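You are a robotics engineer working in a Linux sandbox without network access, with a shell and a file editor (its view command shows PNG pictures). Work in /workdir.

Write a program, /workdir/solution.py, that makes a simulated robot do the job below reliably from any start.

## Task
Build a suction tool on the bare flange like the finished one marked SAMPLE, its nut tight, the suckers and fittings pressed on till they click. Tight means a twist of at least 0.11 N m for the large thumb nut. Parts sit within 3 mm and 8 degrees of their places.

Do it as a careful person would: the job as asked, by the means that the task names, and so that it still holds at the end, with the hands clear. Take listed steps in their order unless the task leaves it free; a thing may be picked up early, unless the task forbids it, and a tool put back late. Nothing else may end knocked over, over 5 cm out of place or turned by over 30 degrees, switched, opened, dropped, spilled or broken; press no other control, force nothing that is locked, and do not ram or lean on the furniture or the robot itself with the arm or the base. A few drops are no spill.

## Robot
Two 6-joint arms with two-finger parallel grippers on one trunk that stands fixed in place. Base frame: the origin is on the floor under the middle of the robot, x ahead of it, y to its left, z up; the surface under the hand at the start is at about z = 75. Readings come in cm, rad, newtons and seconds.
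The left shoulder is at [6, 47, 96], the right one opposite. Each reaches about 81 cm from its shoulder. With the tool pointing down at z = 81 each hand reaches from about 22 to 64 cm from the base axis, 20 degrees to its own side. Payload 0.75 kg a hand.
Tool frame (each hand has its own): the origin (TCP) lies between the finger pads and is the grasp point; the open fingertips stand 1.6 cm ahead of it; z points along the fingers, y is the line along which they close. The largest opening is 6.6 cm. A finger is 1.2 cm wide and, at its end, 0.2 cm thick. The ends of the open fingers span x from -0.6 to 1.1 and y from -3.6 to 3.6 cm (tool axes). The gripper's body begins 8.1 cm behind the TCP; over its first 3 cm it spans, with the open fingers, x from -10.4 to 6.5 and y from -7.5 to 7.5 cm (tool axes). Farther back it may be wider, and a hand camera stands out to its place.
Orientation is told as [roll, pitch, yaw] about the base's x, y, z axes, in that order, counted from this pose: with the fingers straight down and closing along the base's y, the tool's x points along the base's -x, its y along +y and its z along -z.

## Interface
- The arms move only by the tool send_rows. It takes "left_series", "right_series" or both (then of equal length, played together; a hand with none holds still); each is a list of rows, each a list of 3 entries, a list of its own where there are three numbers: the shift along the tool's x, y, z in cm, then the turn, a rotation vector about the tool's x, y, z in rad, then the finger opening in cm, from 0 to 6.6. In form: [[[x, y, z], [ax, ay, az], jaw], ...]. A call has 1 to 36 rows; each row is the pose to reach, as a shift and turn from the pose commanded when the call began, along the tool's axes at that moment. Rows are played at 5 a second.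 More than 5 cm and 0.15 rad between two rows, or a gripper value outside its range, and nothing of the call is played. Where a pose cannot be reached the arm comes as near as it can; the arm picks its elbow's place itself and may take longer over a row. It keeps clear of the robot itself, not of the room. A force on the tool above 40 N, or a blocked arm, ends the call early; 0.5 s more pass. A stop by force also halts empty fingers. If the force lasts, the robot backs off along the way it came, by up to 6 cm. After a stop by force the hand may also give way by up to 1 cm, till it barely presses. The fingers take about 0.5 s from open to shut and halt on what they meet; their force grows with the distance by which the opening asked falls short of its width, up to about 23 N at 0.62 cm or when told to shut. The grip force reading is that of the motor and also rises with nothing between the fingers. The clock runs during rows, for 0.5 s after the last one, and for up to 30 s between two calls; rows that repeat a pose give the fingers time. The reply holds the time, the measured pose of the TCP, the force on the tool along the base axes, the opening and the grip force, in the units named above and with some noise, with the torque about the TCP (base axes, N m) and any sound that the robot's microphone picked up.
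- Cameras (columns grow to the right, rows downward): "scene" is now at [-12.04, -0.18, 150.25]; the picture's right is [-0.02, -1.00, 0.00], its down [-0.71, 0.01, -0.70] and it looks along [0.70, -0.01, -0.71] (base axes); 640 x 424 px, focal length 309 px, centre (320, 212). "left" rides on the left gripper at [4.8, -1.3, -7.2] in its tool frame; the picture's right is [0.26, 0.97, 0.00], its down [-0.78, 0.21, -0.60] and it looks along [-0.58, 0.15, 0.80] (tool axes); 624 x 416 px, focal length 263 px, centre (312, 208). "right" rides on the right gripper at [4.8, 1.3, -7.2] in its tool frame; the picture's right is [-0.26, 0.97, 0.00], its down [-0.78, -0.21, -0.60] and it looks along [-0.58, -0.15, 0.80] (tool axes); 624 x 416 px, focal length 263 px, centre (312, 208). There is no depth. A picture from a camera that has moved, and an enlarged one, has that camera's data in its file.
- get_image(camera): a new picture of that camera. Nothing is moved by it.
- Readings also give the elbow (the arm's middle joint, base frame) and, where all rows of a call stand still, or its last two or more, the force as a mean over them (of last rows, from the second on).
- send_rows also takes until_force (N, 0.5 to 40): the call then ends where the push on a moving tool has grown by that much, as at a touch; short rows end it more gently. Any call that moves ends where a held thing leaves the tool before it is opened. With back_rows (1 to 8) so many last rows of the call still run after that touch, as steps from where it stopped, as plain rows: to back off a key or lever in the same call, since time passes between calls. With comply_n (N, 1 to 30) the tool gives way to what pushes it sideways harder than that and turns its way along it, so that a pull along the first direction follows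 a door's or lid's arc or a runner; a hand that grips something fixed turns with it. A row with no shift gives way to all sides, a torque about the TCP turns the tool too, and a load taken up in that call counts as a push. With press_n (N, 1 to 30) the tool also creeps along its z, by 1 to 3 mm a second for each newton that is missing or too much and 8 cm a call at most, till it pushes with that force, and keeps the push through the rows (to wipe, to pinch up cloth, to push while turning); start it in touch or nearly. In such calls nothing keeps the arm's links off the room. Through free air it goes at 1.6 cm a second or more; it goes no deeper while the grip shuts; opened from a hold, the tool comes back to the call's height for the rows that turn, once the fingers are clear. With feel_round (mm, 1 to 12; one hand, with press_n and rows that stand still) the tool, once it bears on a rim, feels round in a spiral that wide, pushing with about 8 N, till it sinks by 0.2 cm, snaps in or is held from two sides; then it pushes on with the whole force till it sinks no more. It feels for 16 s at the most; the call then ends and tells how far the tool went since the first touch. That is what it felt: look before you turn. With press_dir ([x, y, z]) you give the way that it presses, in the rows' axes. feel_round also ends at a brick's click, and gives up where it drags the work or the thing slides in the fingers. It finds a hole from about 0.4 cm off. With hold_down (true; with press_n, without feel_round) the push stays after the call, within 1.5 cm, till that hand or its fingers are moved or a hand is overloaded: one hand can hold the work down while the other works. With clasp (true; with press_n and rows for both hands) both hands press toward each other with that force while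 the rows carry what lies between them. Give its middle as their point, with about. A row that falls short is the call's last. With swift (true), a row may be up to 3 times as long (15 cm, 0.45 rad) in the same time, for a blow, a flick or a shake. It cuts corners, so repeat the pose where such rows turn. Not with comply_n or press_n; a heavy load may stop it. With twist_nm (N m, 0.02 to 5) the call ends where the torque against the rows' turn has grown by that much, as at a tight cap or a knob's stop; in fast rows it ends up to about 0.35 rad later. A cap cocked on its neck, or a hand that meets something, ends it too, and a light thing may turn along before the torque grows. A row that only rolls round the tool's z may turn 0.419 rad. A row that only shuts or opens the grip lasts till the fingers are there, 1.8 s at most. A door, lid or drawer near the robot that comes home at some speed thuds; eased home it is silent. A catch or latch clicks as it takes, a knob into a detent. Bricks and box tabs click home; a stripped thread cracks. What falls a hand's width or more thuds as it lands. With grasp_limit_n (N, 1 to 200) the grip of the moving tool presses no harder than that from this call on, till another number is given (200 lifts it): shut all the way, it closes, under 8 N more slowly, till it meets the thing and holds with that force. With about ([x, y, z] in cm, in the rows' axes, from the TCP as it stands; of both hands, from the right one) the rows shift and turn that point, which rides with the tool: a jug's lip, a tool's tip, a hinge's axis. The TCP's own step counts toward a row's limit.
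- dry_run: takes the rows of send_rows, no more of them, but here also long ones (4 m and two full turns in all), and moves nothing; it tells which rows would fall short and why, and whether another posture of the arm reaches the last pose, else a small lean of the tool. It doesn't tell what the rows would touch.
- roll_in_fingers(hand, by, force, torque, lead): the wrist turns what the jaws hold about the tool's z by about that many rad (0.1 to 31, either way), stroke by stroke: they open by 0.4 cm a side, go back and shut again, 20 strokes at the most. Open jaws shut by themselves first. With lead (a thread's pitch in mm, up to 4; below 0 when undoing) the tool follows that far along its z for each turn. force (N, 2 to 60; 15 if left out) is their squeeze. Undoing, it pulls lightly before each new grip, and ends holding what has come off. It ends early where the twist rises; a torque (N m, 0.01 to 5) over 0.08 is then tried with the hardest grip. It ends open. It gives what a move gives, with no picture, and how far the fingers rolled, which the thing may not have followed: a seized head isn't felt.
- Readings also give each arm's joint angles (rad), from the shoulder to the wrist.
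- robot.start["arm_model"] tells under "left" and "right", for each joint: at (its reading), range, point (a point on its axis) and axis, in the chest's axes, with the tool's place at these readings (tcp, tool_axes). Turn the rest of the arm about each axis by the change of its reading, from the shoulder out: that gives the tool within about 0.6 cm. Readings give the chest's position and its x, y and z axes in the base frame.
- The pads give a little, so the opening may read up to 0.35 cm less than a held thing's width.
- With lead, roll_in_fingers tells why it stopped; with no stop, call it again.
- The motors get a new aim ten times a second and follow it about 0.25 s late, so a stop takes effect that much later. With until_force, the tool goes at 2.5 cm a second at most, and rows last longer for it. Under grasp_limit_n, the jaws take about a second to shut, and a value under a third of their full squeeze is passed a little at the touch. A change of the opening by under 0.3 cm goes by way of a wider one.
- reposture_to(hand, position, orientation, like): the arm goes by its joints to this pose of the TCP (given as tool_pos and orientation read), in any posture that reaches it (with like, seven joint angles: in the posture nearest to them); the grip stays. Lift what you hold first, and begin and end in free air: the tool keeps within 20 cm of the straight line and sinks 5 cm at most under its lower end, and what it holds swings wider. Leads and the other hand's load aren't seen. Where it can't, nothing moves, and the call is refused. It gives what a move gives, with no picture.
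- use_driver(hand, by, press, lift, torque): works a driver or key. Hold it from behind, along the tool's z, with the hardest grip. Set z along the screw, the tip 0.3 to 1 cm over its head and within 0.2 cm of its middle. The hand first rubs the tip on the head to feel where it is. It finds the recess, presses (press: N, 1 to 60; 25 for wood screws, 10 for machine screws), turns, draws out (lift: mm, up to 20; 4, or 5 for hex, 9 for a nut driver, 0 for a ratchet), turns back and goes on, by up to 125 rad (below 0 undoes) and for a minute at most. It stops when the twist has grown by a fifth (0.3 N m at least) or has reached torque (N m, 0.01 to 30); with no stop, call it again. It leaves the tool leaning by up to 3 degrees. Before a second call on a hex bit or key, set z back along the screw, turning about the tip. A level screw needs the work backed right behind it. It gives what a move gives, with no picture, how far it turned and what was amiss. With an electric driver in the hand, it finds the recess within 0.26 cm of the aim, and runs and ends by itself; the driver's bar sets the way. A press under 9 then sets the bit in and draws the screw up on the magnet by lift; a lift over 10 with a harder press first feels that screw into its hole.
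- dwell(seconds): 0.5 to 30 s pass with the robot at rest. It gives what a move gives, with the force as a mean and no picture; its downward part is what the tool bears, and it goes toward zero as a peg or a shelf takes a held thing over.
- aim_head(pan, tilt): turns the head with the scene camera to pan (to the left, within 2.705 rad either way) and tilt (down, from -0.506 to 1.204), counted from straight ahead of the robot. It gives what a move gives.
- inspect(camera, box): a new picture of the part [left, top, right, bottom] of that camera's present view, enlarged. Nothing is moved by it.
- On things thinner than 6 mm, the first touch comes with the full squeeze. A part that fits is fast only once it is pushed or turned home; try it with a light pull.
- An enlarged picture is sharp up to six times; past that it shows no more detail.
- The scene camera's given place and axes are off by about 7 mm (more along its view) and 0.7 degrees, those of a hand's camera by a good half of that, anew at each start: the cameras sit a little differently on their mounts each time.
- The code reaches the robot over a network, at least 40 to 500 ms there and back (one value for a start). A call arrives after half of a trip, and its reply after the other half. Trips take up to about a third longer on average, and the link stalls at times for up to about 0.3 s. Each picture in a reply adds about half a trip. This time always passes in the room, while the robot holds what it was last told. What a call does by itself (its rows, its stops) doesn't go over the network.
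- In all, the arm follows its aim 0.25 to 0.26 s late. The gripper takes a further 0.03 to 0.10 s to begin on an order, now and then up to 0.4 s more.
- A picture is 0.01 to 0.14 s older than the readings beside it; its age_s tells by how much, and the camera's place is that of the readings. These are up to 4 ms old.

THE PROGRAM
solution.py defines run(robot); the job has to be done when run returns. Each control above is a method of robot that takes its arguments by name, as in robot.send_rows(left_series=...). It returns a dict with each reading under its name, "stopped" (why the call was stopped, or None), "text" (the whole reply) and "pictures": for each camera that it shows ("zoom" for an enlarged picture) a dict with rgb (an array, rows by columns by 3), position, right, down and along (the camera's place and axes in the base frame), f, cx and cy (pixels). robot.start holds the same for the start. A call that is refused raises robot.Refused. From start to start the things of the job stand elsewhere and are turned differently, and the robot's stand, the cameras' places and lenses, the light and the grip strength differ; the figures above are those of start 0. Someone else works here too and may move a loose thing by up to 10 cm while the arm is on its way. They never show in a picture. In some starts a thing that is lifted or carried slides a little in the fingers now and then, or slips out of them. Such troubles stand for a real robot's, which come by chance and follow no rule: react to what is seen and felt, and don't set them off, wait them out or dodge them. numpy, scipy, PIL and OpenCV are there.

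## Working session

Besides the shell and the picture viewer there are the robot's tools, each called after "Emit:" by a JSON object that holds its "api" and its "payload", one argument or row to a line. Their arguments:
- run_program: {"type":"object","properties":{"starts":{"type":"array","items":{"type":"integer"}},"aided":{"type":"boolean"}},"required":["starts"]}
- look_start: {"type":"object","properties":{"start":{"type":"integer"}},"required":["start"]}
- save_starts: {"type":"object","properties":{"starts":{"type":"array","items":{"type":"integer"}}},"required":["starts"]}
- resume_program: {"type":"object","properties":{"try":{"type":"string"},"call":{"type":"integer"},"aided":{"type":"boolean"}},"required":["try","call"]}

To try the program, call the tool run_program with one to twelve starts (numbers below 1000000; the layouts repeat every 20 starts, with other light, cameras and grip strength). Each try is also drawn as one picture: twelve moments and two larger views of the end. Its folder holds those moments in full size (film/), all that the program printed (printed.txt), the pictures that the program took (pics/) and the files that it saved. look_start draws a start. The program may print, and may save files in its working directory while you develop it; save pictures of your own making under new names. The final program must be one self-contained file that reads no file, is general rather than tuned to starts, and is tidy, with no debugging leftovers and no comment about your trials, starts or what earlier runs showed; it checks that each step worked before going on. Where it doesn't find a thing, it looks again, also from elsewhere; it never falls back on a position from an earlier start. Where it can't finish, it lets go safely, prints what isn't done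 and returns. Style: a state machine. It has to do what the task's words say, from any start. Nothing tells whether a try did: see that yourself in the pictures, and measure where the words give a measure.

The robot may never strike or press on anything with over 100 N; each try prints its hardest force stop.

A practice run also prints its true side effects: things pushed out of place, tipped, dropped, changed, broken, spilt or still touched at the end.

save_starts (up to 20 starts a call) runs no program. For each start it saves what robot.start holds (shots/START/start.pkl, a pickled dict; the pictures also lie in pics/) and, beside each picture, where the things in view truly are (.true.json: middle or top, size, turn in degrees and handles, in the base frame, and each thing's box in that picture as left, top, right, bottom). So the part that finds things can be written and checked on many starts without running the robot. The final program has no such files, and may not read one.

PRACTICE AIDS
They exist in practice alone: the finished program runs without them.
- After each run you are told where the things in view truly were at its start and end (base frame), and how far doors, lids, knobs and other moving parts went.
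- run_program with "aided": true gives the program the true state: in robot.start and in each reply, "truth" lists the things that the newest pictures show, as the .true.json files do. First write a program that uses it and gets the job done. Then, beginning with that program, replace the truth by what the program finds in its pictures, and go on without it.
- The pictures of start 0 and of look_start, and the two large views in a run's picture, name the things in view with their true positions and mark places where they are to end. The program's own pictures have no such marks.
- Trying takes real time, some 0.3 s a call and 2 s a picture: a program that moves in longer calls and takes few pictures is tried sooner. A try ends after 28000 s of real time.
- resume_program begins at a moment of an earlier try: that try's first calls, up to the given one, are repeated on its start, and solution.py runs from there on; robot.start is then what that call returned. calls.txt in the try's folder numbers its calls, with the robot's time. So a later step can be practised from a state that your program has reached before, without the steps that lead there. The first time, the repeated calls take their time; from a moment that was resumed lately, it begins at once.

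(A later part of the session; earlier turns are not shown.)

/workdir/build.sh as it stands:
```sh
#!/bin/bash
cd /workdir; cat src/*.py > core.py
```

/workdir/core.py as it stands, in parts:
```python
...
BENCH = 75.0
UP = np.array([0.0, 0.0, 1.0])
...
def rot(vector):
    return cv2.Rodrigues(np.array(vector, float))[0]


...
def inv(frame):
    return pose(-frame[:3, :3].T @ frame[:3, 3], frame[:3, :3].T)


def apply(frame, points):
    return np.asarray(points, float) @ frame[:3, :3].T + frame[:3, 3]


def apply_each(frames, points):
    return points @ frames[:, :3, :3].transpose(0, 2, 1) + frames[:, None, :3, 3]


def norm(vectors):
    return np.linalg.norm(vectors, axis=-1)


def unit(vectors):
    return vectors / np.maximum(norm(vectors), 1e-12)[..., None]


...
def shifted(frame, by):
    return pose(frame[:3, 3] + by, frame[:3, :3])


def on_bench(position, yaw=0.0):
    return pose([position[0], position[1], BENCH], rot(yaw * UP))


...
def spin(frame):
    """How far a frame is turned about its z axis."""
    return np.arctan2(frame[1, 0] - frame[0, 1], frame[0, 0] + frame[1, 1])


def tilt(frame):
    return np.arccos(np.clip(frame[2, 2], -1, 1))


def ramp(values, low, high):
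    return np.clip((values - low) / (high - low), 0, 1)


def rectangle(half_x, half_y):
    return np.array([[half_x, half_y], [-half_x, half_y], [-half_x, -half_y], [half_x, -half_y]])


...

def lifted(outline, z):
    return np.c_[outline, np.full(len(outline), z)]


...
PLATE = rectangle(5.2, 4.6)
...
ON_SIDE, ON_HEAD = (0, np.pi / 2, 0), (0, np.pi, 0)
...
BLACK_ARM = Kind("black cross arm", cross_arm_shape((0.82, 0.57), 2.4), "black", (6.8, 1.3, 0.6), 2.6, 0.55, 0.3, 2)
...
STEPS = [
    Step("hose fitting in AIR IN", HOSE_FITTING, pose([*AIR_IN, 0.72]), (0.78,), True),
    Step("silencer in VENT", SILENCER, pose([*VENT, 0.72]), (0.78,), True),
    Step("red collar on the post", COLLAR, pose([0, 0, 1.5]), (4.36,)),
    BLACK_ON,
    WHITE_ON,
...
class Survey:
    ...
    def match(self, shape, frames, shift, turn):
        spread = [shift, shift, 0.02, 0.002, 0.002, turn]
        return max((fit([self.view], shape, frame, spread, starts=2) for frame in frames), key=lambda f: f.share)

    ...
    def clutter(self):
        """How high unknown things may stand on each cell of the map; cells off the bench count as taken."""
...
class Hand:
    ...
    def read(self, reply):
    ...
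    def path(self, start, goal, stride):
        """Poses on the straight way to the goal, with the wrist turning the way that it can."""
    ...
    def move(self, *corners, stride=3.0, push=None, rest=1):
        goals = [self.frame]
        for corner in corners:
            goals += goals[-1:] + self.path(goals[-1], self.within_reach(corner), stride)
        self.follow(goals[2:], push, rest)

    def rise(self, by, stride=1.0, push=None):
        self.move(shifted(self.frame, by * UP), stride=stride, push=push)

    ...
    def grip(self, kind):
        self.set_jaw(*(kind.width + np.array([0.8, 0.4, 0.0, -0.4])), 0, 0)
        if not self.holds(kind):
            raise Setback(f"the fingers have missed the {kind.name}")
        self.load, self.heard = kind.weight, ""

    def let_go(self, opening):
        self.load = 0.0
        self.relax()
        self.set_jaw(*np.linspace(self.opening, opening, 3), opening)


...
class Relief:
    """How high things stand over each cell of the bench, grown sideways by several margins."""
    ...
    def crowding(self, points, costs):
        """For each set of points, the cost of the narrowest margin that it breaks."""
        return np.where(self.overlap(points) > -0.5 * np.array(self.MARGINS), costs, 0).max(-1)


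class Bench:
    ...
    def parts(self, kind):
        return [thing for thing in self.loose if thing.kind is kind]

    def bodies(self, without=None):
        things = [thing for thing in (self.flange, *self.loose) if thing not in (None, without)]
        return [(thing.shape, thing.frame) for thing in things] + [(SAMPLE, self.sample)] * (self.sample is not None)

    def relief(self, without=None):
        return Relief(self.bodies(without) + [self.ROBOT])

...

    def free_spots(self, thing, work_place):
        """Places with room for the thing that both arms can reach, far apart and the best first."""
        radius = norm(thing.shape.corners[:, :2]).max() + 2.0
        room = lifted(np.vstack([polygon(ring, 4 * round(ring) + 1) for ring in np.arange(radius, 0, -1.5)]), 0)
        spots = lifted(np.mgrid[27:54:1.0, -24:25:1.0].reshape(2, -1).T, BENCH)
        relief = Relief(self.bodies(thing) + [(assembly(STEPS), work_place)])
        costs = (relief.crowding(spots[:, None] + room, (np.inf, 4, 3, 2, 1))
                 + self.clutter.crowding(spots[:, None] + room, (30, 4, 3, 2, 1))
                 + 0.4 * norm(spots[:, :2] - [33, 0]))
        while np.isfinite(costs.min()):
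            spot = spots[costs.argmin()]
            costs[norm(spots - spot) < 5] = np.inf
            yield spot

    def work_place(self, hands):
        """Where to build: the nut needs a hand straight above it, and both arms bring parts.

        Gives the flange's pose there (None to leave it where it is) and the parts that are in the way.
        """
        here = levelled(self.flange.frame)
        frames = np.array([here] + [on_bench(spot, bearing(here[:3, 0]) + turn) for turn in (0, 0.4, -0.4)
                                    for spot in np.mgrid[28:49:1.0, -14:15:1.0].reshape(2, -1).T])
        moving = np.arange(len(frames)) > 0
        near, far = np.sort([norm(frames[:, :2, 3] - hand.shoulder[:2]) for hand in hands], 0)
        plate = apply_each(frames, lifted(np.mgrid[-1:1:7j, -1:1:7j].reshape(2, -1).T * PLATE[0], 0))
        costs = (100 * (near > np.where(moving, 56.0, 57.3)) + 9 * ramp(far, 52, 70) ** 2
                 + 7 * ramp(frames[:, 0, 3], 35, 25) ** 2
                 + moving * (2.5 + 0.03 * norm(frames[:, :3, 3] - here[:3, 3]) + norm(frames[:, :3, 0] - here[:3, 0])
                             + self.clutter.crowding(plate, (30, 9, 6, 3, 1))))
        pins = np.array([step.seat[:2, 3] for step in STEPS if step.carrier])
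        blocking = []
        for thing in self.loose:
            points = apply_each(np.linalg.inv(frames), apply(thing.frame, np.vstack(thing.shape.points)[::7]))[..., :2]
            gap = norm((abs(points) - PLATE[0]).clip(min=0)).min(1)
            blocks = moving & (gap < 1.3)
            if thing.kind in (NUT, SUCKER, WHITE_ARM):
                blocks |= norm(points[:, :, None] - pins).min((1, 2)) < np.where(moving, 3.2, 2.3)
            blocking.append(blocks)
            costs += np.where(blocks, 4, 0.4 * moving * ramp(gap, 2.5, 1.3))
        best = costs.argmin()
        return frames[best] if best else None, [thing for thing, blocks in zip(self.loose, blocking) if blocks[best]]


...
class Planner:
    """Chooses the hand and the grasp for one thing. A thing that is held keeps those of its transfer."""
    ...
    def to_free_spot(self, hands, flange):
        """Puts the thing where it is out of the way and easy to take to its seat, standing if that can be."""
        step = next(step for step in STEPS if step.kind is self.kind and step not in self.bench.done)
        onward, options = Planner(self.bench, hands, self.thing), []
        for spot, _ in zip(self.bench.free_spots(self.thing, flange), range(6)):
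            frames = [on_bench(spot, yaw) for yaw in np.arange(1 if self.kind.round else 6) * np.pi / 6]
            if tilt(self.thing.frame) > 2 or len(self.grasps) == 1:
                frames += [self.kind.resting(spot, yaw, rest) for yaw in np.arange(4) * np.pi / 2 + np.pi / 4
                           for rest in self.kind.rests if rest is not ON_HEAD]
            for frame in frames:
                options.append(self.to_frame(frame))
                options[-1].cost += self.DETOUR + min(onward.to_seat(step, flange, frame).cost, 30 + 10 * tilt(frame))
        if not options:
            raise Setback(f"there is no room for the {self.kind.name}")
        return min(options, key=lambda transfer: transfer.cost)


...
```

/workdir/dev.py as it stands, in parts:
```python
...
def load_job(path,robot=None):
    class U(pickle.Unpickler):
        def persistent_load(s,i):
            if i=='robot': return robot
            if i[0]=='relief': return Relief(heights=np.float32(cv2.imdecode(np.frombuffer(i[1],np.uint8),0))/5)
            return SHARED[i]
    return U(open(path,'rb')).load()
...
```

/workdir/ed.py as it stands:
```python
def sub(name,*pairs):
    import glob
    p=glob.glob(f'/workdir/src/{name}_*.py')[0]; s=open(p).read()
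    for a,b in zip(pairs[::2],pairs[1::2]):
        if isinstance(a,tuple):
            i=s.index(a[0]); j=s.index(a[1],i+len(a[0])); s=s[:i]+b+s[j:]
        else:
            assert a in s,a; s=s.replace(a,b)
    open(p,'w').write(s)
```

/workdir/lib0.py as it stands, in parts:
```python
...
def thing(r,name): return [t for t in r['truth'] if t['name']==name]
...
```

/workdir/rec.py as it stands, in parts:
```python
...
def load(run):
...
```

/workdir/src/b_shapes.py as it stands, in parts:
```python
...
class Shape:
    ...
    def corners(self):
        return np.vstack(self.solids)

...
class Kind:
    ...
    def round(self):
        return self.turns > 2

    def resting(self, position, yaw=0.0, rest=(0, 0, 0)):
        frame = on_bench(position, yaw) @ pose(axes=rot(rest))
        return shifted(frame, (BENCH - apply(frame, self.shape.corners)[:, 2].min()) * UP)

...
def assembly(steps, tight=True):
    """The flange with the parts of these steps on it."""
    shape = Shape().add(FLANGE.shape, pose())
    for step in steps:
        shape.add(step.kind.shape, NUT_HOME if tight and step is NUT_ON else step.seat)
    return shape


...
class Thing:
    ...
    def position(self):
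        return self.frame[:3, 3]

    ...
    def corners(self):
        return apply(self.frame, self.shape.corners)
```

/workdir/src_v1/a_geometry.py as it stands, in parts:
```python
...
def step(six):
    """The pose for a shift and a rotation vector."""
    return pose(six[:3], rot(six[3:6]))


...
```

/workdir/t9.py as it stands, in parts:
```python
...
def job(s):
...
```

View /workdir/runs/017_start0/film.png

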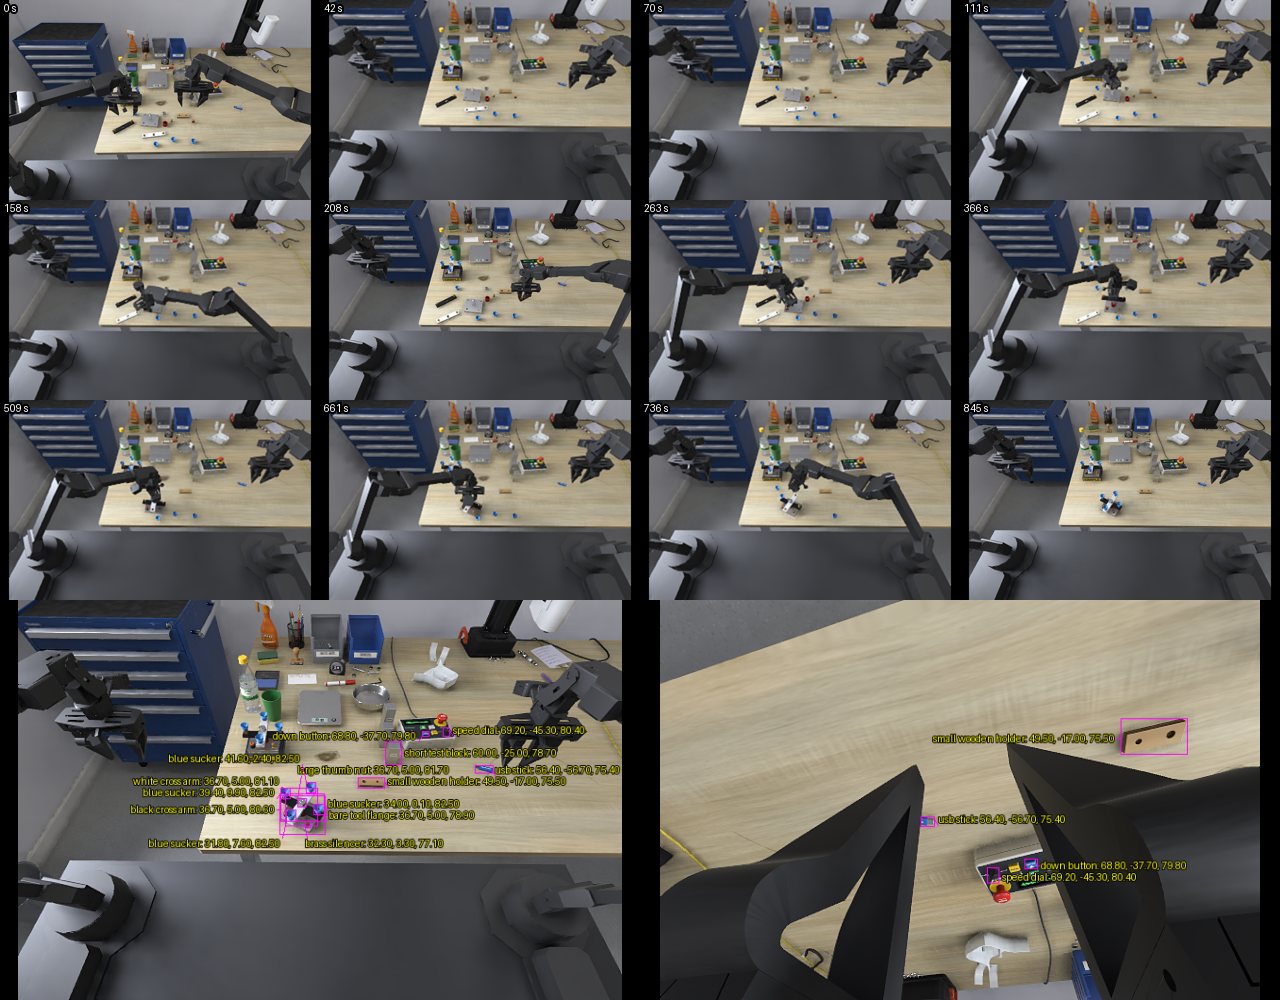

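```bash
cd /workdir && awk '/PICK call 70/,/RECOVER call 107/' runs/017_start0/dev.txt | cut -c1-210|sed 's/TRUE//g'; awk '/PICK call 161/,/CHECK/' runs/017_start0/dev.txt | cut -c1-210|sed 's/TRUE//g'; cat > t14.py <<'E'
import rec,glob,pickle,numpy as np,cv2
L=rec.load('runs/017_start7')
print(np.round(L[0][2]['arm_model']['left']['range'],2).tolist(), np.round(L[0][2]['arm_model']['right']['range'],2).tolist())
for i in range(56,64):
    n,k,r=L[i]
    print(i,n,r.get('clock'),r.get('left_tool_pos'),r.get('right_tool_pos'),[(t['centre'],t['tilt']) for t in r.get('truth',[]) if 'silen' in t['name']])
print(L[82][2]['left_joint angles'],L[95][2]['left_joint angles'])
E
python t14.py
```

```text
== PICK call 70 t 123.8 real 155 right hose fitting cost 3.1 lean 15 head -3 [ 41.46 -22.21  75.  ] -> [32.45  7.79 75.68] hose fitting in AIR IN
  sight 73 hose f 0.72/132 [ 41.92 -22.82  74.97] [-0.03 -0.05 30.  ]  hos [44.4, -22.9] z75.0 tilt0 yaw72.0
  sight 75 hose f 0.77/137 [ 41.94 -22.8   74.95] [-0.03 -0.08 30.  ]  hos [44.4, -22.9] z75.0 tilt0 yaw72.0
    lined 77 [-0.09  0.04 -0.06]
   held 0.79/107 [ 0.12 -0.02  0.97] [-14.   -0.2] w1.66 Fz -3.6
== SEAT call 80 t 142.3 real 175 right hose fitting cost 5.0 lean 14 head -25 [ 41.7  -22.98  76.53] -> [32.45  7.79 75.68] hose fitting in AIR IN
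  seat 83 held 0.77/108 [ 0.09 -0.04  1.03] [-14.5  -0.4] w1.66 | fl 0.76/300 err [-0.08  0.17  3.71] [-0.1 -0.6  1. ] Fz 2.6  hos [34.9, 7.9] z79.6 tilt0 yaw79.0  fla [37.6, 3.8] z75.0 tilt0 yaw-98.0
  seat 86 held 0.75/108 [ 0.09 -0.03  1.03] [-14.7  -1. ] w1.66 | fl 0.86/228 err [-0.13 -0.11  1.14] [ 0.6 -0.4 -0.1] Fz 1.7  hos [35.1, 7.6] z77.0 tilt1 yaw78.0  fla [37.6, 3.8] z75.0 tilt0 yaw-98.0
    lined 88 [-0.02 -0.08  0.25]
  seat 92 held 0.69/108 [ 0.1  -0.03  1.03] [-14.7  -0.7] w1.66 | fl 0.85/215 err [0.1  0.04 0.51] [-0.  -0.5 -0.1] Fz 2.9  hos [35.2, 7.9] z76.4 tilt0 yaw78.0  fla [37.6, 3.8] z75.0 tilt0 yaw-98.0
  seat 95 held 0.67/107 [ 0.13 -0.02  0.99] [-15.1  -1.1] w1.66 | fl 0.85/209 err [ 0.09  0.04 -0.01] [ 0.3 -0.7 -0.4] Fz 7.2  hos [35.2, 7.8] z75.8 tilt0 yaw78.0  fla [37.6, 3.8] z75.0 tilt0 yaw-98.0
  seat 98 held 0.65/109 [ 0.15 -0.01  0.97] [-15.5  -1.7] w1.66 | fl 0.86/209 err [0.05 0.07 0.01] [ 0.7 -1.3 -0.4] Fz 12.7  hos [35.2, 7.8] z75.8 tilt0 yaw78.0  fla [37.6, 3.8] z75.0 tilt0 yaw-98.0
  seat 101 held 0.65/108 [ 0.14 -0.02  0.98] [-15.4  -1.6] w1.66 | fl 0.86/209 err [0.06 0.06 0.  ] [ 0.6 -1.1 -0.4] Fz 16.3  hos [35.2, 7.8] z75.8 tilt0 yaw78.0  fla [37.6, 3.8] z75.0 tilt0 yaw-98.0
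  seat 104 held 0.66/109 [ 0.13 -0.02  0.98] [-15.3  -1.4] w1.66 | fl 0.86/209 err [ 0.06  0.05 -0.01] [ 0.9 -0.9 -0.5] Fz 21.2  hos [35.2, 7.8] z75.8 tilt0 yaw78.0  fla [37.6, 3.8] z75.0 tilt0 yaw-98.0
  seat 107 held 0.63/108 0.63/109 [ 0.14 -0.02  0.98] [-15.3  -1.5] w1.66 | fl 0.86/210 err [ 0.06  0.05 -0.01] [ 0.9 -1.  -0.7] Fz 27.2  hos [35.2, 7.8] z75.8 tilt0 yaw78.0  fla [37.6, 3.8] z75.0 tilt0
PRINT 107 SEAT: the hose fitting does not go home 
== RECOVER call 107 t 165.3 real 218 
== PICK call 161 t 224.9 real 326 left hose fitting cost 0.1 lean 1 head -27 [27.14 -3.76 74.99] -> [32.43  7.63 75.72] hose fitting in AIR IN
  sight 164 hose f 0.73/142 [27.37 -3.89 74.92] [ -0.3   -0.37 -90.13]  hos [29.8, -3.8] z75.0 tilt0 yaw134.0
  sight 166 hose f 0.80/136 [27.37 -3.88 74.84] [ -0.31  -0.31 -90.13]  hos [29.8, -3.8] z75.0 tilt0 yaw134.0
    lined 168 [0.11 0.04 0.  ]
   held 0.78/104 [0.15 0.   0.9 ] [ 0.2 -0. ] w1.66 Fz -3.9
== SEAT call 171 t 243.9 real 343 left hose fitting cost 1.0 lean 0 head -0 [27.41 -3.59 76.13] -> [32.43  7.63 75.72] hose fitting in AIR IN
  seat 174 held 0.74/101 [0.16 0.01 0.9 ] [-0.1 -0.2] w1.66 | fl 0.87/212 err [-0.06  0.57  3.28] [ 0.6 -0.  -1.6] Fz 3.1  hos [35.3, 7.8] z79.1 tilt1 yaw173.0  fla [37.5, 3.5] z75.0 tilt0 yaw-96.0
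  seat 177 held 0.68/102 [0.16 0.01 0.89] [-0.1 -0.3] w1.66 | fl 0.83/184 err [0.07 0.17 1.1 ] [0.2 0.  0. ] Fz 2.3  hos [35.1, 7.4] z76.9 tilt1 yaw175.0  fla [37.5, 3.5] z75.0 tilt0 yaw-96.0
    lined 180 [-0.07  0.1   0.2 ]
  seat 184 held 0.74/101 [0.16 0.01 0.89] [-0.2 -0.3] w1.66 | fl 0.85/168 err [-0.03  0.01  0.37] [-0.1  0.3  0. ] Fz 1.5  hos [34.9, 7.4] z76.2 tilt1 yaw175.0  fla [37.5, 3.5] z75.0 tilt0 yaw-96.0
      !! 185 {'heard': 'snap'}
  release 185 [-0.07  0.02 -0.01] [-0.1  0.4  0. ] Fz 8.7
== CHECK call 188 t 262.8 real 371 
[[-3.05, 3.05], [-1.82, 1.22], [0.0, 0.0], [0.03, 3.11], [-3.05, 3.05], [-1.83, 2.2], [-3.05, 3.05]] [[-3.05, 3.05], [-1.82, 1.22], [0.0, 0.0], [0.03, 3.11], [-3.05, 3.05], [-1.83, 2.2], [-3.05, 3.05]]
56 send_rows 92.4 [29.01, 41.64, 104.41] [39.63, -0.93, 78.31] [([44.1, 3.5, 76.3], 0)]
57 send_rows 93.7 [29.01, 41.64, 104.41] [39.62, -0.93, 78.31] [([44.1, 3.5, 76.3], 0)]
58 send_rows 95.6 [29.01, 41.64, 104.41] [39.65, -0.92, 78.33] [([44.1, 3.5, 76.3], 0)]
59 send_rows 97.4 [29.01, 41.64, 104.41] [39.72, -0.9, 81.29] [([44.1, 3.5, 76.3], 0)]
60 send_rows 102.6 [29.01, 41.64, 104.42] [28.93, -42.4, 104.27] [([44.1, 3.5, 76.3], 0)]
61 send_rows 107.8 [44.34, 3.92, 83.2] [28.99, -42.43, 104.34] [([51.5, 2.0, 75.9], 69)]
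62 inspect None None None [([51.0, 2.1, 75.8], 95)]
63 send_rows 110.4 [44.22, 3.97, 84.9] [29.0, -42.44, 104.38] [([51.0, 2.1, 75.8], 95)]
[0.838, 0.649, 0.0, 2.026, -3.06, 1.049, 1.248] [0.836, 0.384, 0.0, 2.068, -3.061, 0.714, 1.203]
```

```bash
cd /workdir && awk '/SEAT call 117/,/RECOVER call 143/' runs/017_start0/dev.txt | cut -c1-190|sed 's/TRUE//g'; cat > t14.py <<'E'
import rec,glob,pickle,numpy as np,cv2
L=rec.load('runs/017_start0')
for i in list(range(89,109))+[182,185]:
    n,k,r=L[i]; s='right' if i<150 else 'left'
    if n=='send_rows': print(i,r[s+'_tool_pos'],r[s+'_force'],r[s+'_wrist_torque'],[(t['centre'],t['foot_top_z']) for t in r.get('truth',[]) if 'hose' in t['name']])
ims=[cv2.resize(L[i][2]['pictures']['zoom']['rgb'],(624,416)) for i in(103,104)]
cv2.imwrite('v/n1.png',np.hstack(ims)[...,::-1])
E
python t14.py
```

```text
== SEAT call 117 t 174.1 real 239 right hose fitting cost 5.2 lean 15 head -26 [ 35.63 -23.95  80.45] -> [32.67  8.   75.72] hose fitting in AIR IN
  seat 120 held 0.77/107 [ 0.11 -0.03  1.02] [-14.6  -0.6] w1.66 | fl 0.73/313 err [0.47 0.23 3.76] [-1.3  0.7 -1.2] Fz 3.3  hos [35.3, 8.2] z79.6 tilt2 yaw77.0  fla [37.6, 3.8] z75.
  seat 123 held 0.77/108 [ 0.1  -0.04  1.04] [-14.8  -0.6] w1.66 | fl 0.82/242 err [0.04 0.12 1.43] [-0.1  0.3 -0.1] Fz 1.5  hos [35.0, 7.8] z77.3 tilt1 yaw78.0  fla [37.6, 3.8] z75.
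    lined 124 [-0.02 -0.04  0.48]
  seat 128 held 0.65/107 [ 0.11 -0.03  1.02] [-14.7  -0.7] w1.66 | fl 0.86/213 err [ 0.06 -0.    0.25] [ 0.3  0.  -0.7] Fz 1.7  hos [35.0, 7.6] z76.1 tilt1 yaw79.0  fla [37.6, 3.7] z
  seat 131 held 0.67/108 [ 0.15 -0.02  0.98] [-15.3  -1.1] w1.66 | fl 0.86/211 err [0.02 0.02 0.  ] [ 1.  -0.4 -0.8] Fz 5.7  hos [35.0, 7.6] z75.8 tilt0 yaw79.0  fla [37.5, 3.7] z75.
  seat 134 held 0.64/108 0.63/110 [ 0.15 -0.02  0.98] [-15.3  -1.7] w1.66 | fl 0.85/211 err [ 0.02  0.04 -0.  ] [ 1.  -1.  -0.9] Fz 10.8  hos [35.0, 7.6] z75.8 tilt0 yaw79.0  fla [37
  seat 137 held 0.64/110 0.65/110 [0.18 0.   0.93] [-15.9  -2.8] w1.66 | fl 0.87/212 err [-0.05  0.1   0.02] [ 1.7 -2.3 -1.1] Fz 17.2  hos [35.0, 7.6] z75.8 tilt0 yaw78.0  fla [37.5,
  seat 140 held 0.63/109 0.63/109 [ 0.17 -0.    0.95] [-15.6  -2.5] w1.66 | fl 0.86/212 err [-0.02  0.08  0.01] [ 1.6 -2.1 -1.2] Fz 21.1  hos [35.0, 7.6] z75.8 tilt1 yaw78.0  fla [37
  seat 143 held 0.62/112 0.62/109 [ 0.17 -0.    0.94] [-15.3  -2. ] w1.66 | fl 0.86/212 err [-0.02  0.07  0.01] [ 1.5 -1.9 -1.3] Fz 24.9  hos [35.0, 7.6] z75.8 tilt1 yaw78.0  fla [37
PRINT 143 SEAT: the hose fitting does not go home 
== RECOVER call 143 t 199.3 real 285 
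89 [35.12, 7.95, 79.04] [-1.8, -3.8, 3.4] [-0.09, 0.05, 0.05] [([35.1, 7.9, 77.8], [76.5, 79.0])]
90 [35.15, 7.94, 78.93] [1.6, 1.0, 2.9] [-0.07, 0.05, 0.04] [([35.2, 7.9, 77.6], [76.4, 78.9])]
93 [35.16, 7.93, 78.37] [-2.0, -1.9, 7.2] [-0.1, 0.15, 0.07] [([35.2, 7.8, 77.1], [75.8, 78.3])]
96 [35.16, 7.94, 78.36] [-3.1, -8.2, 12.7] [-0.01, 0.07, 0.05] [([35.2, 7.8, 77.1], [75.8, 78.3])]
99 [35.17, 7.94, 78.36] [-2.2, -6.3, 16.3] [0.13, 0.18, 0.04] [([35.2, 7.8, 77.1], [75.8, 78.3])]
102 [35.18, 7.95, 78.35] [2.5, 3.1, 21.2] [-0.08, 0.24, 0.02] [([35.2, 7.8, 77.1], [75.8, 78.3])]
105 [35.18, 7.94, 78.35] [-1.5, -5.1, 27.2] [0.07, 0.1, 0.17] [([35.2, 7.8, 77.1], [75.8, 78.3])]
108 [35.17, 8.16, 80.45] [0.2, 3.9, -3.6] [0.02, -0.05, -0.1] [([35.2, 8.0, 79.2], [77.9, 80.4])]
182 [35.23, 7.92, 78.78] [2.7, -3.1, 1.5] [0.11, 0.02, -0.05] [([34.9, 7.4, 77.4], [76.2, 78.7])]
185 [35.26, 7.94, 78.38] [0.0, 0.7, 8.7] [0.29, 0.02, -0.03] [([34.9, 7.4, 77.1], [75.8, 78.3])]
```

View /workdir/v/n1.png

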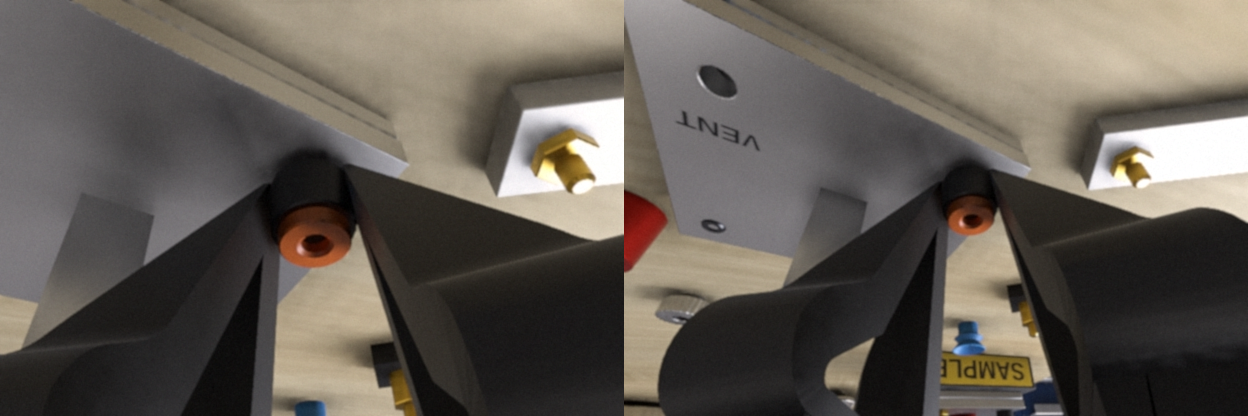

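```bash
cd /workdir && cat > t15.py <<'E'
from dev import *
import glob,re,sys
for d in sorted(sum([glob.glob(f'runs/{a}*') for a in sys.argv[1:]],[])):
    L=rec.load(d)
    cks=sorted(glob.glob(d+'/ck/*'),key=lambda x:(int(os.path.basename(x).split('_')[0]),os.path.getmtime(x)))
    for a,b in zip(cks,cks[1:]):
        if 'pick' in a and 'plan' in b:
            class R: start=L[0][2]
            ja,jb=load_job(a,R),load_job(b,R); k=ja.transfer.thing.kind; n=int(os.path.basename(b).split('_')[0])
            h=jb.hand; plan=apply(inv(ja.transfer.grasp),k.grip*UP); got=apply(inv(jb.transfer.grasp),k.grip*UP)
            h.read(L[n-3][2]); pre=apply(inv(h.frame)@jb.picked_at,k.grip*UP)
            h.read(L[n-2][2]); post=apply(inv(h.frame)@jb.picked_at,k.grip*UP)
            print(d[-7:],h.side[0],k.name[:6].ljust(6),'z0 %.2f'%(jb.picked_at[2,3]-75),'pre',pre-plan,'shut',post-plan,'got',got-plan)
E
python t15.py 017
```

```text
_start0 l white  z0 -0.16 pre [-0.03 -0.11  0.05] shut [ 0.11 -0.17  0.07] got [ 0.08 -0.01  0.08]
_start0 l flange z0 -0.01 pre [ 0.   -0.12  0.06] shut [-0.09  0.01 -0.17] got [-0.03 -0.   -0.18]
_start0 r hose f z0 -0.05 pre [-0.07 -0.08 -0.05] shut [-0.19 -0.02 -0.13] got [-0.21 -0.02 -0.16]
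_start0 l hose f z0 -0.16 pre [-0.04 -0.11  0.  ] shut [-0.22 -0.09 -0.3 ] got [-0.18  0.   -0.23]
_start0 r silenc z0 -0.06 pre [0.08 0.07 0.14] shut [0.03 0.03 0.  ] got [ 0.07 -0.01  0.01]
_start0 r red co z0 -0.16 pre [0.06 0.03 0.12] shut [0.03 0.03 0.04] got [ 0.04 -0.02  0.  ]
_start0 l black  z0 -0.03 pre [0.04 0.01 0.07] shut [ 0.2  -0.02  0.02] got [ 0.23 -0.    0.05]
_start0 l white  z0 -0.06 pre [ 0.06 -0.06 -0.03] shut [-0.11 -0.02 -0.16] got [-0.06  0.01 -0.15]
_start0 r thumb  z0 0.01 pre [ 0.08  0.12 -0.01] shut [ 0.02  0.19 -0.11] got [-0.04 -0.   -0.1 ]
_start0 l sucker z0 -0.15 pre [0.02 0.01 0.05] shut [-0.06 -0.09 -0.06] got [-0.09  0.    0.  ]
_start0 r sucker z0 -0.08 pre [ 0.02 -0.07  0.03] shut [-0.08 -0.05 -0.07] got [-0.08 -0.02  0.02]
_start0 l sucker z0 -0.07 pre [-0.04 -0.06 -0.04] shut [-0.16 -0.   -0.28] got [-0.19  0.   -0.27]
_start0 r sucker z0 -0.04 pre [-0.03 -0.05 -0.02] shut [-0.13  0.05 -0.04] got [-0.11 -0.04  0.04]
_start6 r hose f z0 -0.03 pre [ 0.11 -0.02  0.06] shut [ 0.09 -0.03 -0.04] got [ 0.1  -0.01 -0.01]
_start6 r silenc z0 -0.02 pre [ 0.05 -0.03  0.02] shut [ 0.06  0.05 -0.04] got [ 0.06 -0.02 -0.04]
_start6 l red co z0 -0.24 pre [-0.08  0.04 -0.07] shut [-0.15  0.02 -0.26] got [-0.22 -0.01 -0.17]
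_start6 l black  z0 -0.17 pre [-0.05 -0.1  -0.02] shut [-0.06  0.1  -0.09] got [ 0.08 -0.02 -0.06]
_start6 r white  z0 0.02 pre [-0.02 -0.07 -0.1 ] shut [ 0.06 -0.01 -0.12] got [ 0.13 -0.01 -0.1 ]
_start6 r thumb  z0 0.01 pre [ 0.03  0.02 -0.1 ] shut [-0.07 -0.09 -0.13] got [ 0.17 -0.02 -0.17]
_start6 l sucker z0 -0.21 pre [-0.12 -0.06 -0.24] shut [-0.03 -0.08 -0.24] got [-0.01 -0.01 -0.19]
_start6 l sucker z0 -0.12 pre [ 0.01 -0.09 -0.07] shut [ 0.01 -0.01 -0.12] got [-0.   -0.01 -0.12]
_start6 l sucker z0 -0.20 pre [-0.11 -0.04 -0.04] shut [-0.12 -0.01 -0.09] got [-0.1  -0.01 -0.1 ]
_start6 l sucker z0 -0.16 pre [0.01 0.01 0.06] shut [-0.04  0.03 -0.09] got [-0.   -0.02 -0.02]
_start7 r hose f z0 -0.02 pre [-0.09  0.09 -0.04] shut [-0.11  0.04 -0.17] got [-0.1  -0.03 -0.14]
_start7 l silenc z0 0.62 pre [ 0.05 -0.1   0.11] shut [0.2  0.07 0.1 ] got [ 0.05 -0.02  0.3 ]
```

```bash
cd /workdir && python - <<'E'
from ed import sub
sub('e',('        flex, roll, lean = (','        return np.where(possible'),'''        hinge = unit(np.cross(forearm, fingers))
        swing, flex, roll, lean = (np.arccos((one * other).sum(-1).clip(-1, 1)) for one, other in (
            (unit(np.cross(UP, out)), hinge), (forearm, fingers), (hinge, closing), (-UP, fingers)))
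        possible = ((stretch < self.REACH - 0.4) & (np.arcsin(out[..., 2]) + bend > 0.22) & (swing < 1.3)
                    & (flex > 0.35) & (flex < 2.05) & (roll < self.ROLL) & (lean < 0.9))
''')
sub('b','1.8, 1.65, 0.4, 24','1.8, 1.7, 0.38, 24')
sub('g','''        goal = thing.frame @ transfer.grasp
        hand.move(shifted(goal, 0.6 * UP)''','''        goal = shifted(thing.frame @ transfer.grasp, hand.SETTLE * UP)
        hand.move(shifted(goal, 0.6 * UP)''',
'''            elif not step.clicks:
                return True
''','''            elif not step.clicks:
                return True
            elif push == 11:
                self.grip_higher()
''',
'    def release(self):','''    def grip_higher(self):
        """Takes a part that stands in its seat anew, so that the fingertips cannot bear on the work."""
        hand, thing = self.hand, self.transfer.thing
        thing.frame = self.held_frame
        hand.let_go(thing.kind.width + 0.6)
        hand.rise(0.3)
        hand.grip(thing.kind)
        self.transfer.grasp = inv(thing.frame) @ hand.frame

    def release(self):''')
sub('e','''    ROLL = 2.8 ''','''    SETTLE = 0.1                                                         # how far it sinks on after a move down
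    ROLL = 2.8 ''')
E
./build.sh; python t9.py | cut -c1-330
```

```text
0 2s [45.8  4.5] Lwhi->[28. 19.] 6/0 Lfla->[37.  4.] 0/8 Rhos 2/15 Rsil 0/0 Rred 1/8 Lbla 2/0 Lwhi 2/0 Rthu 1/15 Lsuc 1/8 Rsuc 0/8 Lsuc -0/0 Rsuc -0/0 INSPECT
1 3s [38.6 -0.3] Rhos -0/0 Rsil 1/8 Lred 1/8 Lbla 27/15 Rwhi->[ 50. -16.] 9/0 Rwhi 2/0 Rthu 1/8 Lsuc 1/15 Rsuc 0/8 Rsuc -0/0 Lsuc -0/0 INSPECT
2 2s [43.   8.6] Lhos 1/15 Lsil 0/0 Lred 0/0 Lbla 2/0 Lwhi 2/0 Lfla->[36.  0.] 0/8 Rthu 1/8 Lsuc 1/8 Rsuc -0/0 Rsuc -0/0 Lsuc -0/0 INSPECT
3 3s [45.9 -9.7] Rfla->[43. -6.] 0/0 Rhos 0/0 Rsil 1/8 Rred 0/0 Lbla->[27. -1.] 8/0 Rbla 2/0 Rwhi 2/0 Rthu 2/8 Rsuc 3/23 Lsuc 2/23 Lsuc 1/15 Rsuc -0/0 INSPECT
4 0s [41.3  5.1] Lhos 0/8 SEARCH
5 0s [45.  1.] Lfla->[37.  1.] 1/15 Rhos 0/8 SEARCH
6 2s [28.6  2.7] Rhos -0/0 Rsil 0/0 Lred 0/0 Lbla 2/0 Rwhi 2/0 Rthu 0/0 Lsuc 0/8 Lsuc 0/0 Lsuc 0/0 Lsuc -0/0 INSPECT
7 2s [36.7  2.4] Rhos 0/8 Lsil 0/8 Lred 0/0 Lbla 2/0 Rwhi 3/0 Rthu 1/8 Lsuc 2/15 Rsuc 1/8 Lsuc -0/0 Rsuc -0/0 INSPECT
8 3s [44.5  0.3] Rfla->[44. -6.] 1/15 Lhos 1/15 Rsil 3/15 Lred 2/23 Lbla->[45. 10.] 29/0 Rbla 23/30 Rwhi 3/0 Rthu 1/8 Lsuc 2/23 Rsuc 1/8 Lsuc 1/15 Rsuc -0/0 INSPECT
9 2s [35.1  9.3] Lhos 1/8 Rsil 3/23 Lred 1/8 Lbla 5/8 Rwhi->[ 27. -10.] 11/0 Lwhi 5/8 Lthu 1/8 Lsuc 1/0 Lsuc 0/0 Lsuc 0/0 Lsuc -0/0 INSPECT
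10 2s [46.1  6.5] Lhos 5/23 Rsil 1/15 Lred 1/8 Lbla 2/8 Rwhi->[30. -3.] 8/0 Lfla->[40. -3.] 1/15 Rwhi 2/0 Rthu 1/8 Rsuc 1/8 Lsuc 0/8 Lsuc 0/8 Rsuc -0/0 INSPECT
11 2s [28.9  4.8] Rhos 1/15 Rsil 0/8 Lred 1/0 Lbla 2/0 Rwhi 6/8 Rthu 1/8 Rsuc 0/8 Lsuc 0/0 Lsuc 0/8 Rsuc -0/0 INSPECT
12 3s [44.2  2.7] Lfla->[37.  3.] 0/8 Rhos -0/0 Rsil 0/8 Lred 0/0 Lbla 22/8 Rwhi 3/0 Lthu 0/0 Lsuc 0/8 Rsuc 0/8 Lsuc -0/0 Rsuc -0/0 INSPECT
13 0s [48.7 -8.2] Rfla->[33. 12.] 2/23 Lhos 0/8 SEARCH
14 2s [34.8 15.4] Lfla->[28. -1.] 0/0 Rhos 0/8 Rsil -0/0 Lred 0/0 Lbla 2/0 Lwhi 8/15 Rthu 1/8 Rsuc 1/8 Lsuc 0/0 Lsuc -0/0 Lsuc -0/0 INSPECT
15 2s [56.5  3.2] Lfla->[32. -5.] 3/30 Rhos 1/8 Lsil 1/15 Lred 1/8 Lbla 2/8 Rwhi 2/0 Rthu 1/15 Lsuc 0/8 Rsuc 0/0 Rsuc 0/0 Lsuc -0/0 INSPECT
16 2s [50.8  0.7] Lfla->[30.  4.] 2/23 Rhos 1/15 Rsil 1/8 Lred 0/0 Lbla 2/0 Rwhi 2/0 Rthu 1/8 Rsuc 7/45 Rsuc 1/8 Lsuc 0/8 Rsuc -0/0 INSPECT
17 2s [41.7  0.3] Lfla->[36.  0.] 0/8 Rhos -0/0 Rsil 0/8 Lred 1/0 Lbla 2/0 Rwhi 3/0 Lthu 1/0 Lsuc 0/8 Rsuc 0/8 Rsuc -0/0 Lsuc -0/0 INSPECT
18 2s [45.9 -4.6] Rfla->[39. -2.] 0/8 Rhos 1/15 Rsil 0/8 Rred 1/0 Lbla 3/8 Rwhi 2/0 Rthu 1/8 Lsuc 1/8 Rsuc 1/8 Lsuc -0/0 Rsuc -0/0 INSPECT
19 3s [42.4  9.9] Lfla->[41.  4.] 0/0 Lhos 1/15 Lsil 0/8 Lred 0/0 Lbla 2/0 Lwhi 9/15 Rthu 2/15 Lsuc 1/8 Rsuc 0/8 Lsuc -0/0 Lsuc -0/0 INSPECT
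```

```bash
cd /workdir && cat > t16.py <<'E'
from t9 import *
ims=[]
for s in map(int,sys.argv[1:]):
    j=job(s); b=j.bench
    h=np.maximum(b.relief().layers[...,0],b.clutter.layers[...,0]).clip(0)
    im=cv2.applyColorMap(np.uint8(np.where(h>0,40+h*17,0).clip(0,255)),cv2.COLORMAP_INFERNO)[20:300,90:420]
    cv2.putText(im,str(s),(5,20),0,.7,(255,255,255),2); ims.append(im)
    for k in(BLACK_ARM,):
      t=b.parts(k)[0]; p=Planner(b,j.hands,t); c=p.at_start.min(1).reshape(2,8,5)
      print(s,t.position[:2],np.degrees(spin(t.frame)).round(),b.sample[:2,3],'by along',c.min(1)[0],'lean idx',c.argmin(1)[0]-3)
cv2.imwrite('v/n1.png',np.hstack(ims))
E
python t16.py 1 12 8 3
```

```text
1 [44.1 14.6] 101.0 [53.8 19.1] by along [inf inf inf 6.3 7.1] lean idx [-3 -3 -3 -2  2]
12 [48.6 19.3] 85.0 [58.8 19.1] by along [ inf 12.3 13.4  1.6  1.9] lean idx [-3 -3  3 -1  1]
8 [34.1 21.2] 7.0 [63.8 14.1] by along [0.  0.  0.1 0.  0.1] lean idx [0 0 0 0 0]
3 [43.4 20.6] -77.0 [58.8 14.1] by along [0.  0.  0.  0.1 0. ] lean idx [0 0 0 1 0]
```

View /workdir/v/n1.png

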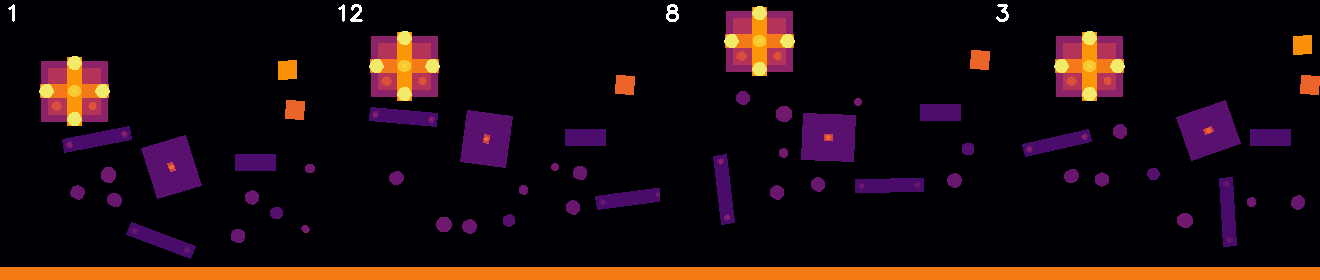

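```bash
cd /workdir && python - <<'E'
from ed import sub
sub('a','def lifted(outline, z):','''def grid(half_x, half_y, spacing):
    """Points all over a rectangle."""
    axes = [np.linspace(-half, half, int(2 * half / spacing) + 2) for half in (half_x, half_y)]
    return np.stack(np.meshgrid(*axes, 0), -1).reshape(-1, 3)


def lifted(outline, z):''')
sub('f',('    def free_spots(','    def work_place'),'''    def free_spots(self, thing, work_place, count):
        """Poses with room for the thing and the fingers, far apart and as near to both arms as can be."""
        room = grid(*thing.shape.corners[:, :2].max(0) + ([1.6, 1.6] if thing.kind.round else [0.8, 1.8]), 1.5)
        spots = grid(13, 24, 1.0) + [39, 0, BENCH]
        relief = Relief(self.bodies(thing) + [(assembly(STEPS), work_place), self.ROBOT])
        for yaw in [0] if thing.kind.round else np.arange(8) * np.pi / 8:
            points = spots[:, None] + room @ rot(-yaw * UP)
            costs = (relief.crowding(points, (np.inf, 4, 3, 2, 1)) + self.clutter.crowding(points, (30, 4, 3, 2, 1))
                     + 0.4 * norm(spots[:, :2] - [33, 0]))
            for _ in range(count):
                if np.isfinite(costs.min()):
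                    spot = spots[costs.argmin()]
                    costs[norm(spots - spot) < 6] = np.inf
                    yield on_bench(spot, yaw)

''',
('        plate = apply_each(frames, lifted(','        pins = '),'''        plate = apply_each(frames, grid(*PLATE[0], 1.8))
        costs = (100 * (near > np.where(moving, 56.0, 57.3)) + np.interp(far, [53, 58, 61, 72], [0, 1.5, 8, 14])
                 + 7 * ramp(frames[:, 0, 3], 35, 25) ** 2
                 + moving * ((12 if self.done else 2.5) + 0.03 * norm(frames[:, :3, 3] - here[:3, 3])
                             + norm(frames[:, :3, 0] - here[:3, 0]) + self.clutter.crowding(plate, (30, 9, 6, 3, 1))))
''',
('        for spot, _ in zip(self.bench.free_spots','            for frame in frames:'),'''        for spot in self.bench.free_spots(self.thing, flange, 4):
            frames = [spot]
            if tilt(self.thing.frame) > 0.5:
                frames += [self.kind.resting(spot[:3, 3], yaw, rest) for yaw in np.arange(6) * np.pi / 3
                           for rest in self.kind.rests if rest is not ON_HEAD]
''')
E
./build.sh; python t9.py | cut -c1-330
```

```text
0 3s [45.8  4.5] Lwhi->[32.7 19.1] 6/0 Lfla->[38.  2.] 0/8 Rhos 1/15 Rsil 0/0 Rred 1/8 Lbla 2/0 Lwhi 2/0 Rthu 1/15 Rsuc 1/15 Lsuc 0/0 Lsuc -0/0 Rsuc -0/0 INSPECT
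1 3s [38.6 -0.3] Rhos -0/0 Rsil 1/8 Lred 1/8 Lbla->[29.9 24. ] 16/15 Lbla 2/8 Lwhi->[27.9 22. ] 9/0 Lwhi 3/0 Rthu 1/8 Lsuc 1/15 Rsuc 0/8 Rsuc -0/0 Lsuc -0/0 INSPECT
2 3s [43.   8.6] Rwhi->[ 29.9 -14.2] 6/0 Lfla->[36.  0.] 0/8 Rhos 1/15 Lsil 1/8 Lred 1/0 Lbla 2/0 Rwhi 2/0 Rthu 1/8 Lsuc 1/8 Rsuc -0/0 Rsuc -0/0 Lsuc -0/0 INSPECT
3 2s [45.9 -9.7] Lthu->[26.   8.3] 6/0 Rfla->[35.  0.] 0/0 Rhos 0/0 Rsil 1/8 Rred 0/0 Lbla 2/0 Rwhi 2/0 Lthu 1/0 Lsuc 0/8 Lsuc 0/0 Rsuc -0/0 Lsuc -0/0 INSPECT
4 0s [41.3  5.1] Lfla->[33.  4.] 0/0 Lhos 0/8 SEARCH
5 0s [45.  1.] Lfla->[37.  1.] 1/15 Rhos 0/8 SEARCH
6 2s [28.6  2.7] Rhos -0/0 Rsil 0/0 Lred 0/0 Lbla 2/0 Rwhi 2/0 Rthu 0/0 Lsuc 0/8 Lsuc 0/0 Lsuc 0/0 Lsuc -0/0 INSPECT
7 1s [36.7  2.4] Rhos 0/8 Lsil 0/8 Lred 0/0 Lbla 2/0 Rwhi 3/0 Rthu 1/8 Lsuc 2/15 Rsuc 1/8 Lsuc -0/0 Rsuc -0/0 INSPECT
8 2s [44.5  0.3] Rsuc->[ 41.4 -10.3] 6/8 Lfla->[29.  1.] 1/15 Lhos -0/0 Rsil 1/15 Lred 1/8 Lbla 2/0 Rwhi 2/0 Rthu 0/0 Rsuc -0/0 Lsuc -0/0 Lsuc -0/0 Rsuc -0/0 INSPECT
9 2s [35.1  9.3] Rsuc->[ 33.7 -10.3] 5/0 Lfla->[34.  0.] 0/0 Lhos 1/8 Rsil 0/0 Lred 1/8 Lbla 5/8 Rwhi 2/0 Lthu 1/0 Lsuc 0/8 Rsuc 0/0 Lsuc -0/0 Lsuc -0/0 INSPECT
10 2s [46.1  6.5] Lfla->[28. -2.] 0/8 Rhos 2/15 Rsil 0/8 Lred 0/0 Lbla 2/0 Rwhi 2/0 Lthu 1/8 Lsuc 0/0 Rsuc -0/0 Rsuc -0/0 Lsuc -0/0 INSPECT
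11 2s [28.9  4.8] Rhos 1/15 Rsil 0/8 Lred 1/0 Lbla 2/0 Rwhi 6/8 Rthu 1/8 Rsuc 0/8 Lsuc 0/0 Lsuc 0/8 Rsuc -0/0 INSPECT
12 3s [44.2  2.7] Lfla->[37.  2.] 0/8 Rhos 0/0 Rsil 0/8 Lred 0/0 Lbla->[27.9 16.2] 9/8 Lbla 2/0 Rwhi 3/0 Lthu 1/0 Lsuc 1/8 Rsuc 0/8 Lsuc 0/8 Rsuc -0/0 INSPECT
13 1s [48.7 -8.2] Rsuc->[ 27.  -12.2] 6/0 Lsuc->[33.7 14.2] 6/0 Rfla->[31.  3.] 0/8 Lhos 0/8 SEARCH
14 1s [34.8 15.4] Lfla->[28. -1.] 0/0 Rhos 0/8 Rsil -0/0 Lred 0/0 Lbla 2/0 Lwhi 8/15 Rthu 1/8 Rsuc 1/8 Lsuc 0/0 Lsuc -0/0 Lsuc -0/0 INSPECT
15 1s [56.5  3.2] Lfla->[31. -5.] 3/30 Rhos 1/8 Lsil 1/15 Lred 1/8 Lbla 2/8 Rwhi 2/0 Rthu 1/15 Lsuc 0/8 Rsuc 0/0 Rsuc 0/0 Lsuc -0/0 INSPECT
16 1s [50.8  0.7] Lfla->[30.  4.] 2/23 Rhos 1/15 Rsil 1/8 Lred 0/0 Lbla 2/0 Rwhi 2/0 Rthu 1/8 Rsuc 7/45 Rsuc 1/8 Lsuc 0/8 Rsuc -0/0 INSPECT
17 1s [41.7  0.3] Lfla->[35.  0.] 0/8 Rhos -0/0 Rsil 0/8 Lred 0/0 Lbla 2/0 Rwhi 2/0 Lthu 1/0 Lsuc 0/0 Rsuc 0/8 Rsuc -0/0 Lsuc -0/0 INSPECT
18 2s [45.9 -4.6] Rfla->[39. -2.] 0/8 Rhos 1/15 Rsil 0/8 Rred 1/0 Lbla 3/8 Rwhi 2/0 Rthu 1/8 Lsuc 1/8 Rsuc 1/8 Lsuc -0/0 Rsuc -0/0 INSPECT
19 2s [42.4  9.9] Rsuc->[ 33.7 -19.1] 5/0 Lfla->[34.  1.] 0/0 Rhos 0/8 Lsil 0/8 Lred 0/0 Lbla 2/0 Rwhi 2/0 Rthu 1/8 Lsuc 0/8 Lsuc -0/0 Lsuc -0/0 Rsuc -0/0 INSPECT
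```

```bash
cd /workdir && sed -i 's/>2600/>5000/' dev.py && cat > sm.py <<'E'
import sys,glob,re
for d in sorted(sum([glob.glob(f'/workdir/runs/{a}*') for a in sys.argv[1:]],[])):
    out=[]; w=0; L=open(d+'/dev.txt').read().split('\n'); ns=0
    for l in L:
        m=re.match(r'== (SEAT|PUT_DOWN) call (\d+).* (left|right) (\w+).* cost (\S+) lean (\d+)',l)
        if m: out.append(' %s:%s%s%s(%.0f/%s)'%(m[2],m[3][0].upper(),m[4][:3],'>' if m[1]!='SEAT' else '',abs(float(m[5])),m[6]))
        if 'wiggle' in l: out.append('w')
        if 'stroke' in l: ns+=1; tw=l.split()[2]
        if l.startswith('PRINT') and 'is built' not in l: out.append('\n   '+l[6:130]+'\n   ')
        if '!!' in l and "{'heard': 'snap'}" not in l: out.append('\n   '+l.strip()[:170]+'\n   ')
        if l.startswith('Traceback'): out.append(' CRASH')
        if l.startswith('END'): out.append((' nut %d/%s '%(ns,tw) if ns else ' ')+l)
    print(d.split('/')[-1],''.join(out).replace('\n   \n','\n'))
E
df -h /workdir | tail -1; du -sh runs
```

```text
/dev/vda        252G  2.5G   79G   3% /
1004M	runs
```

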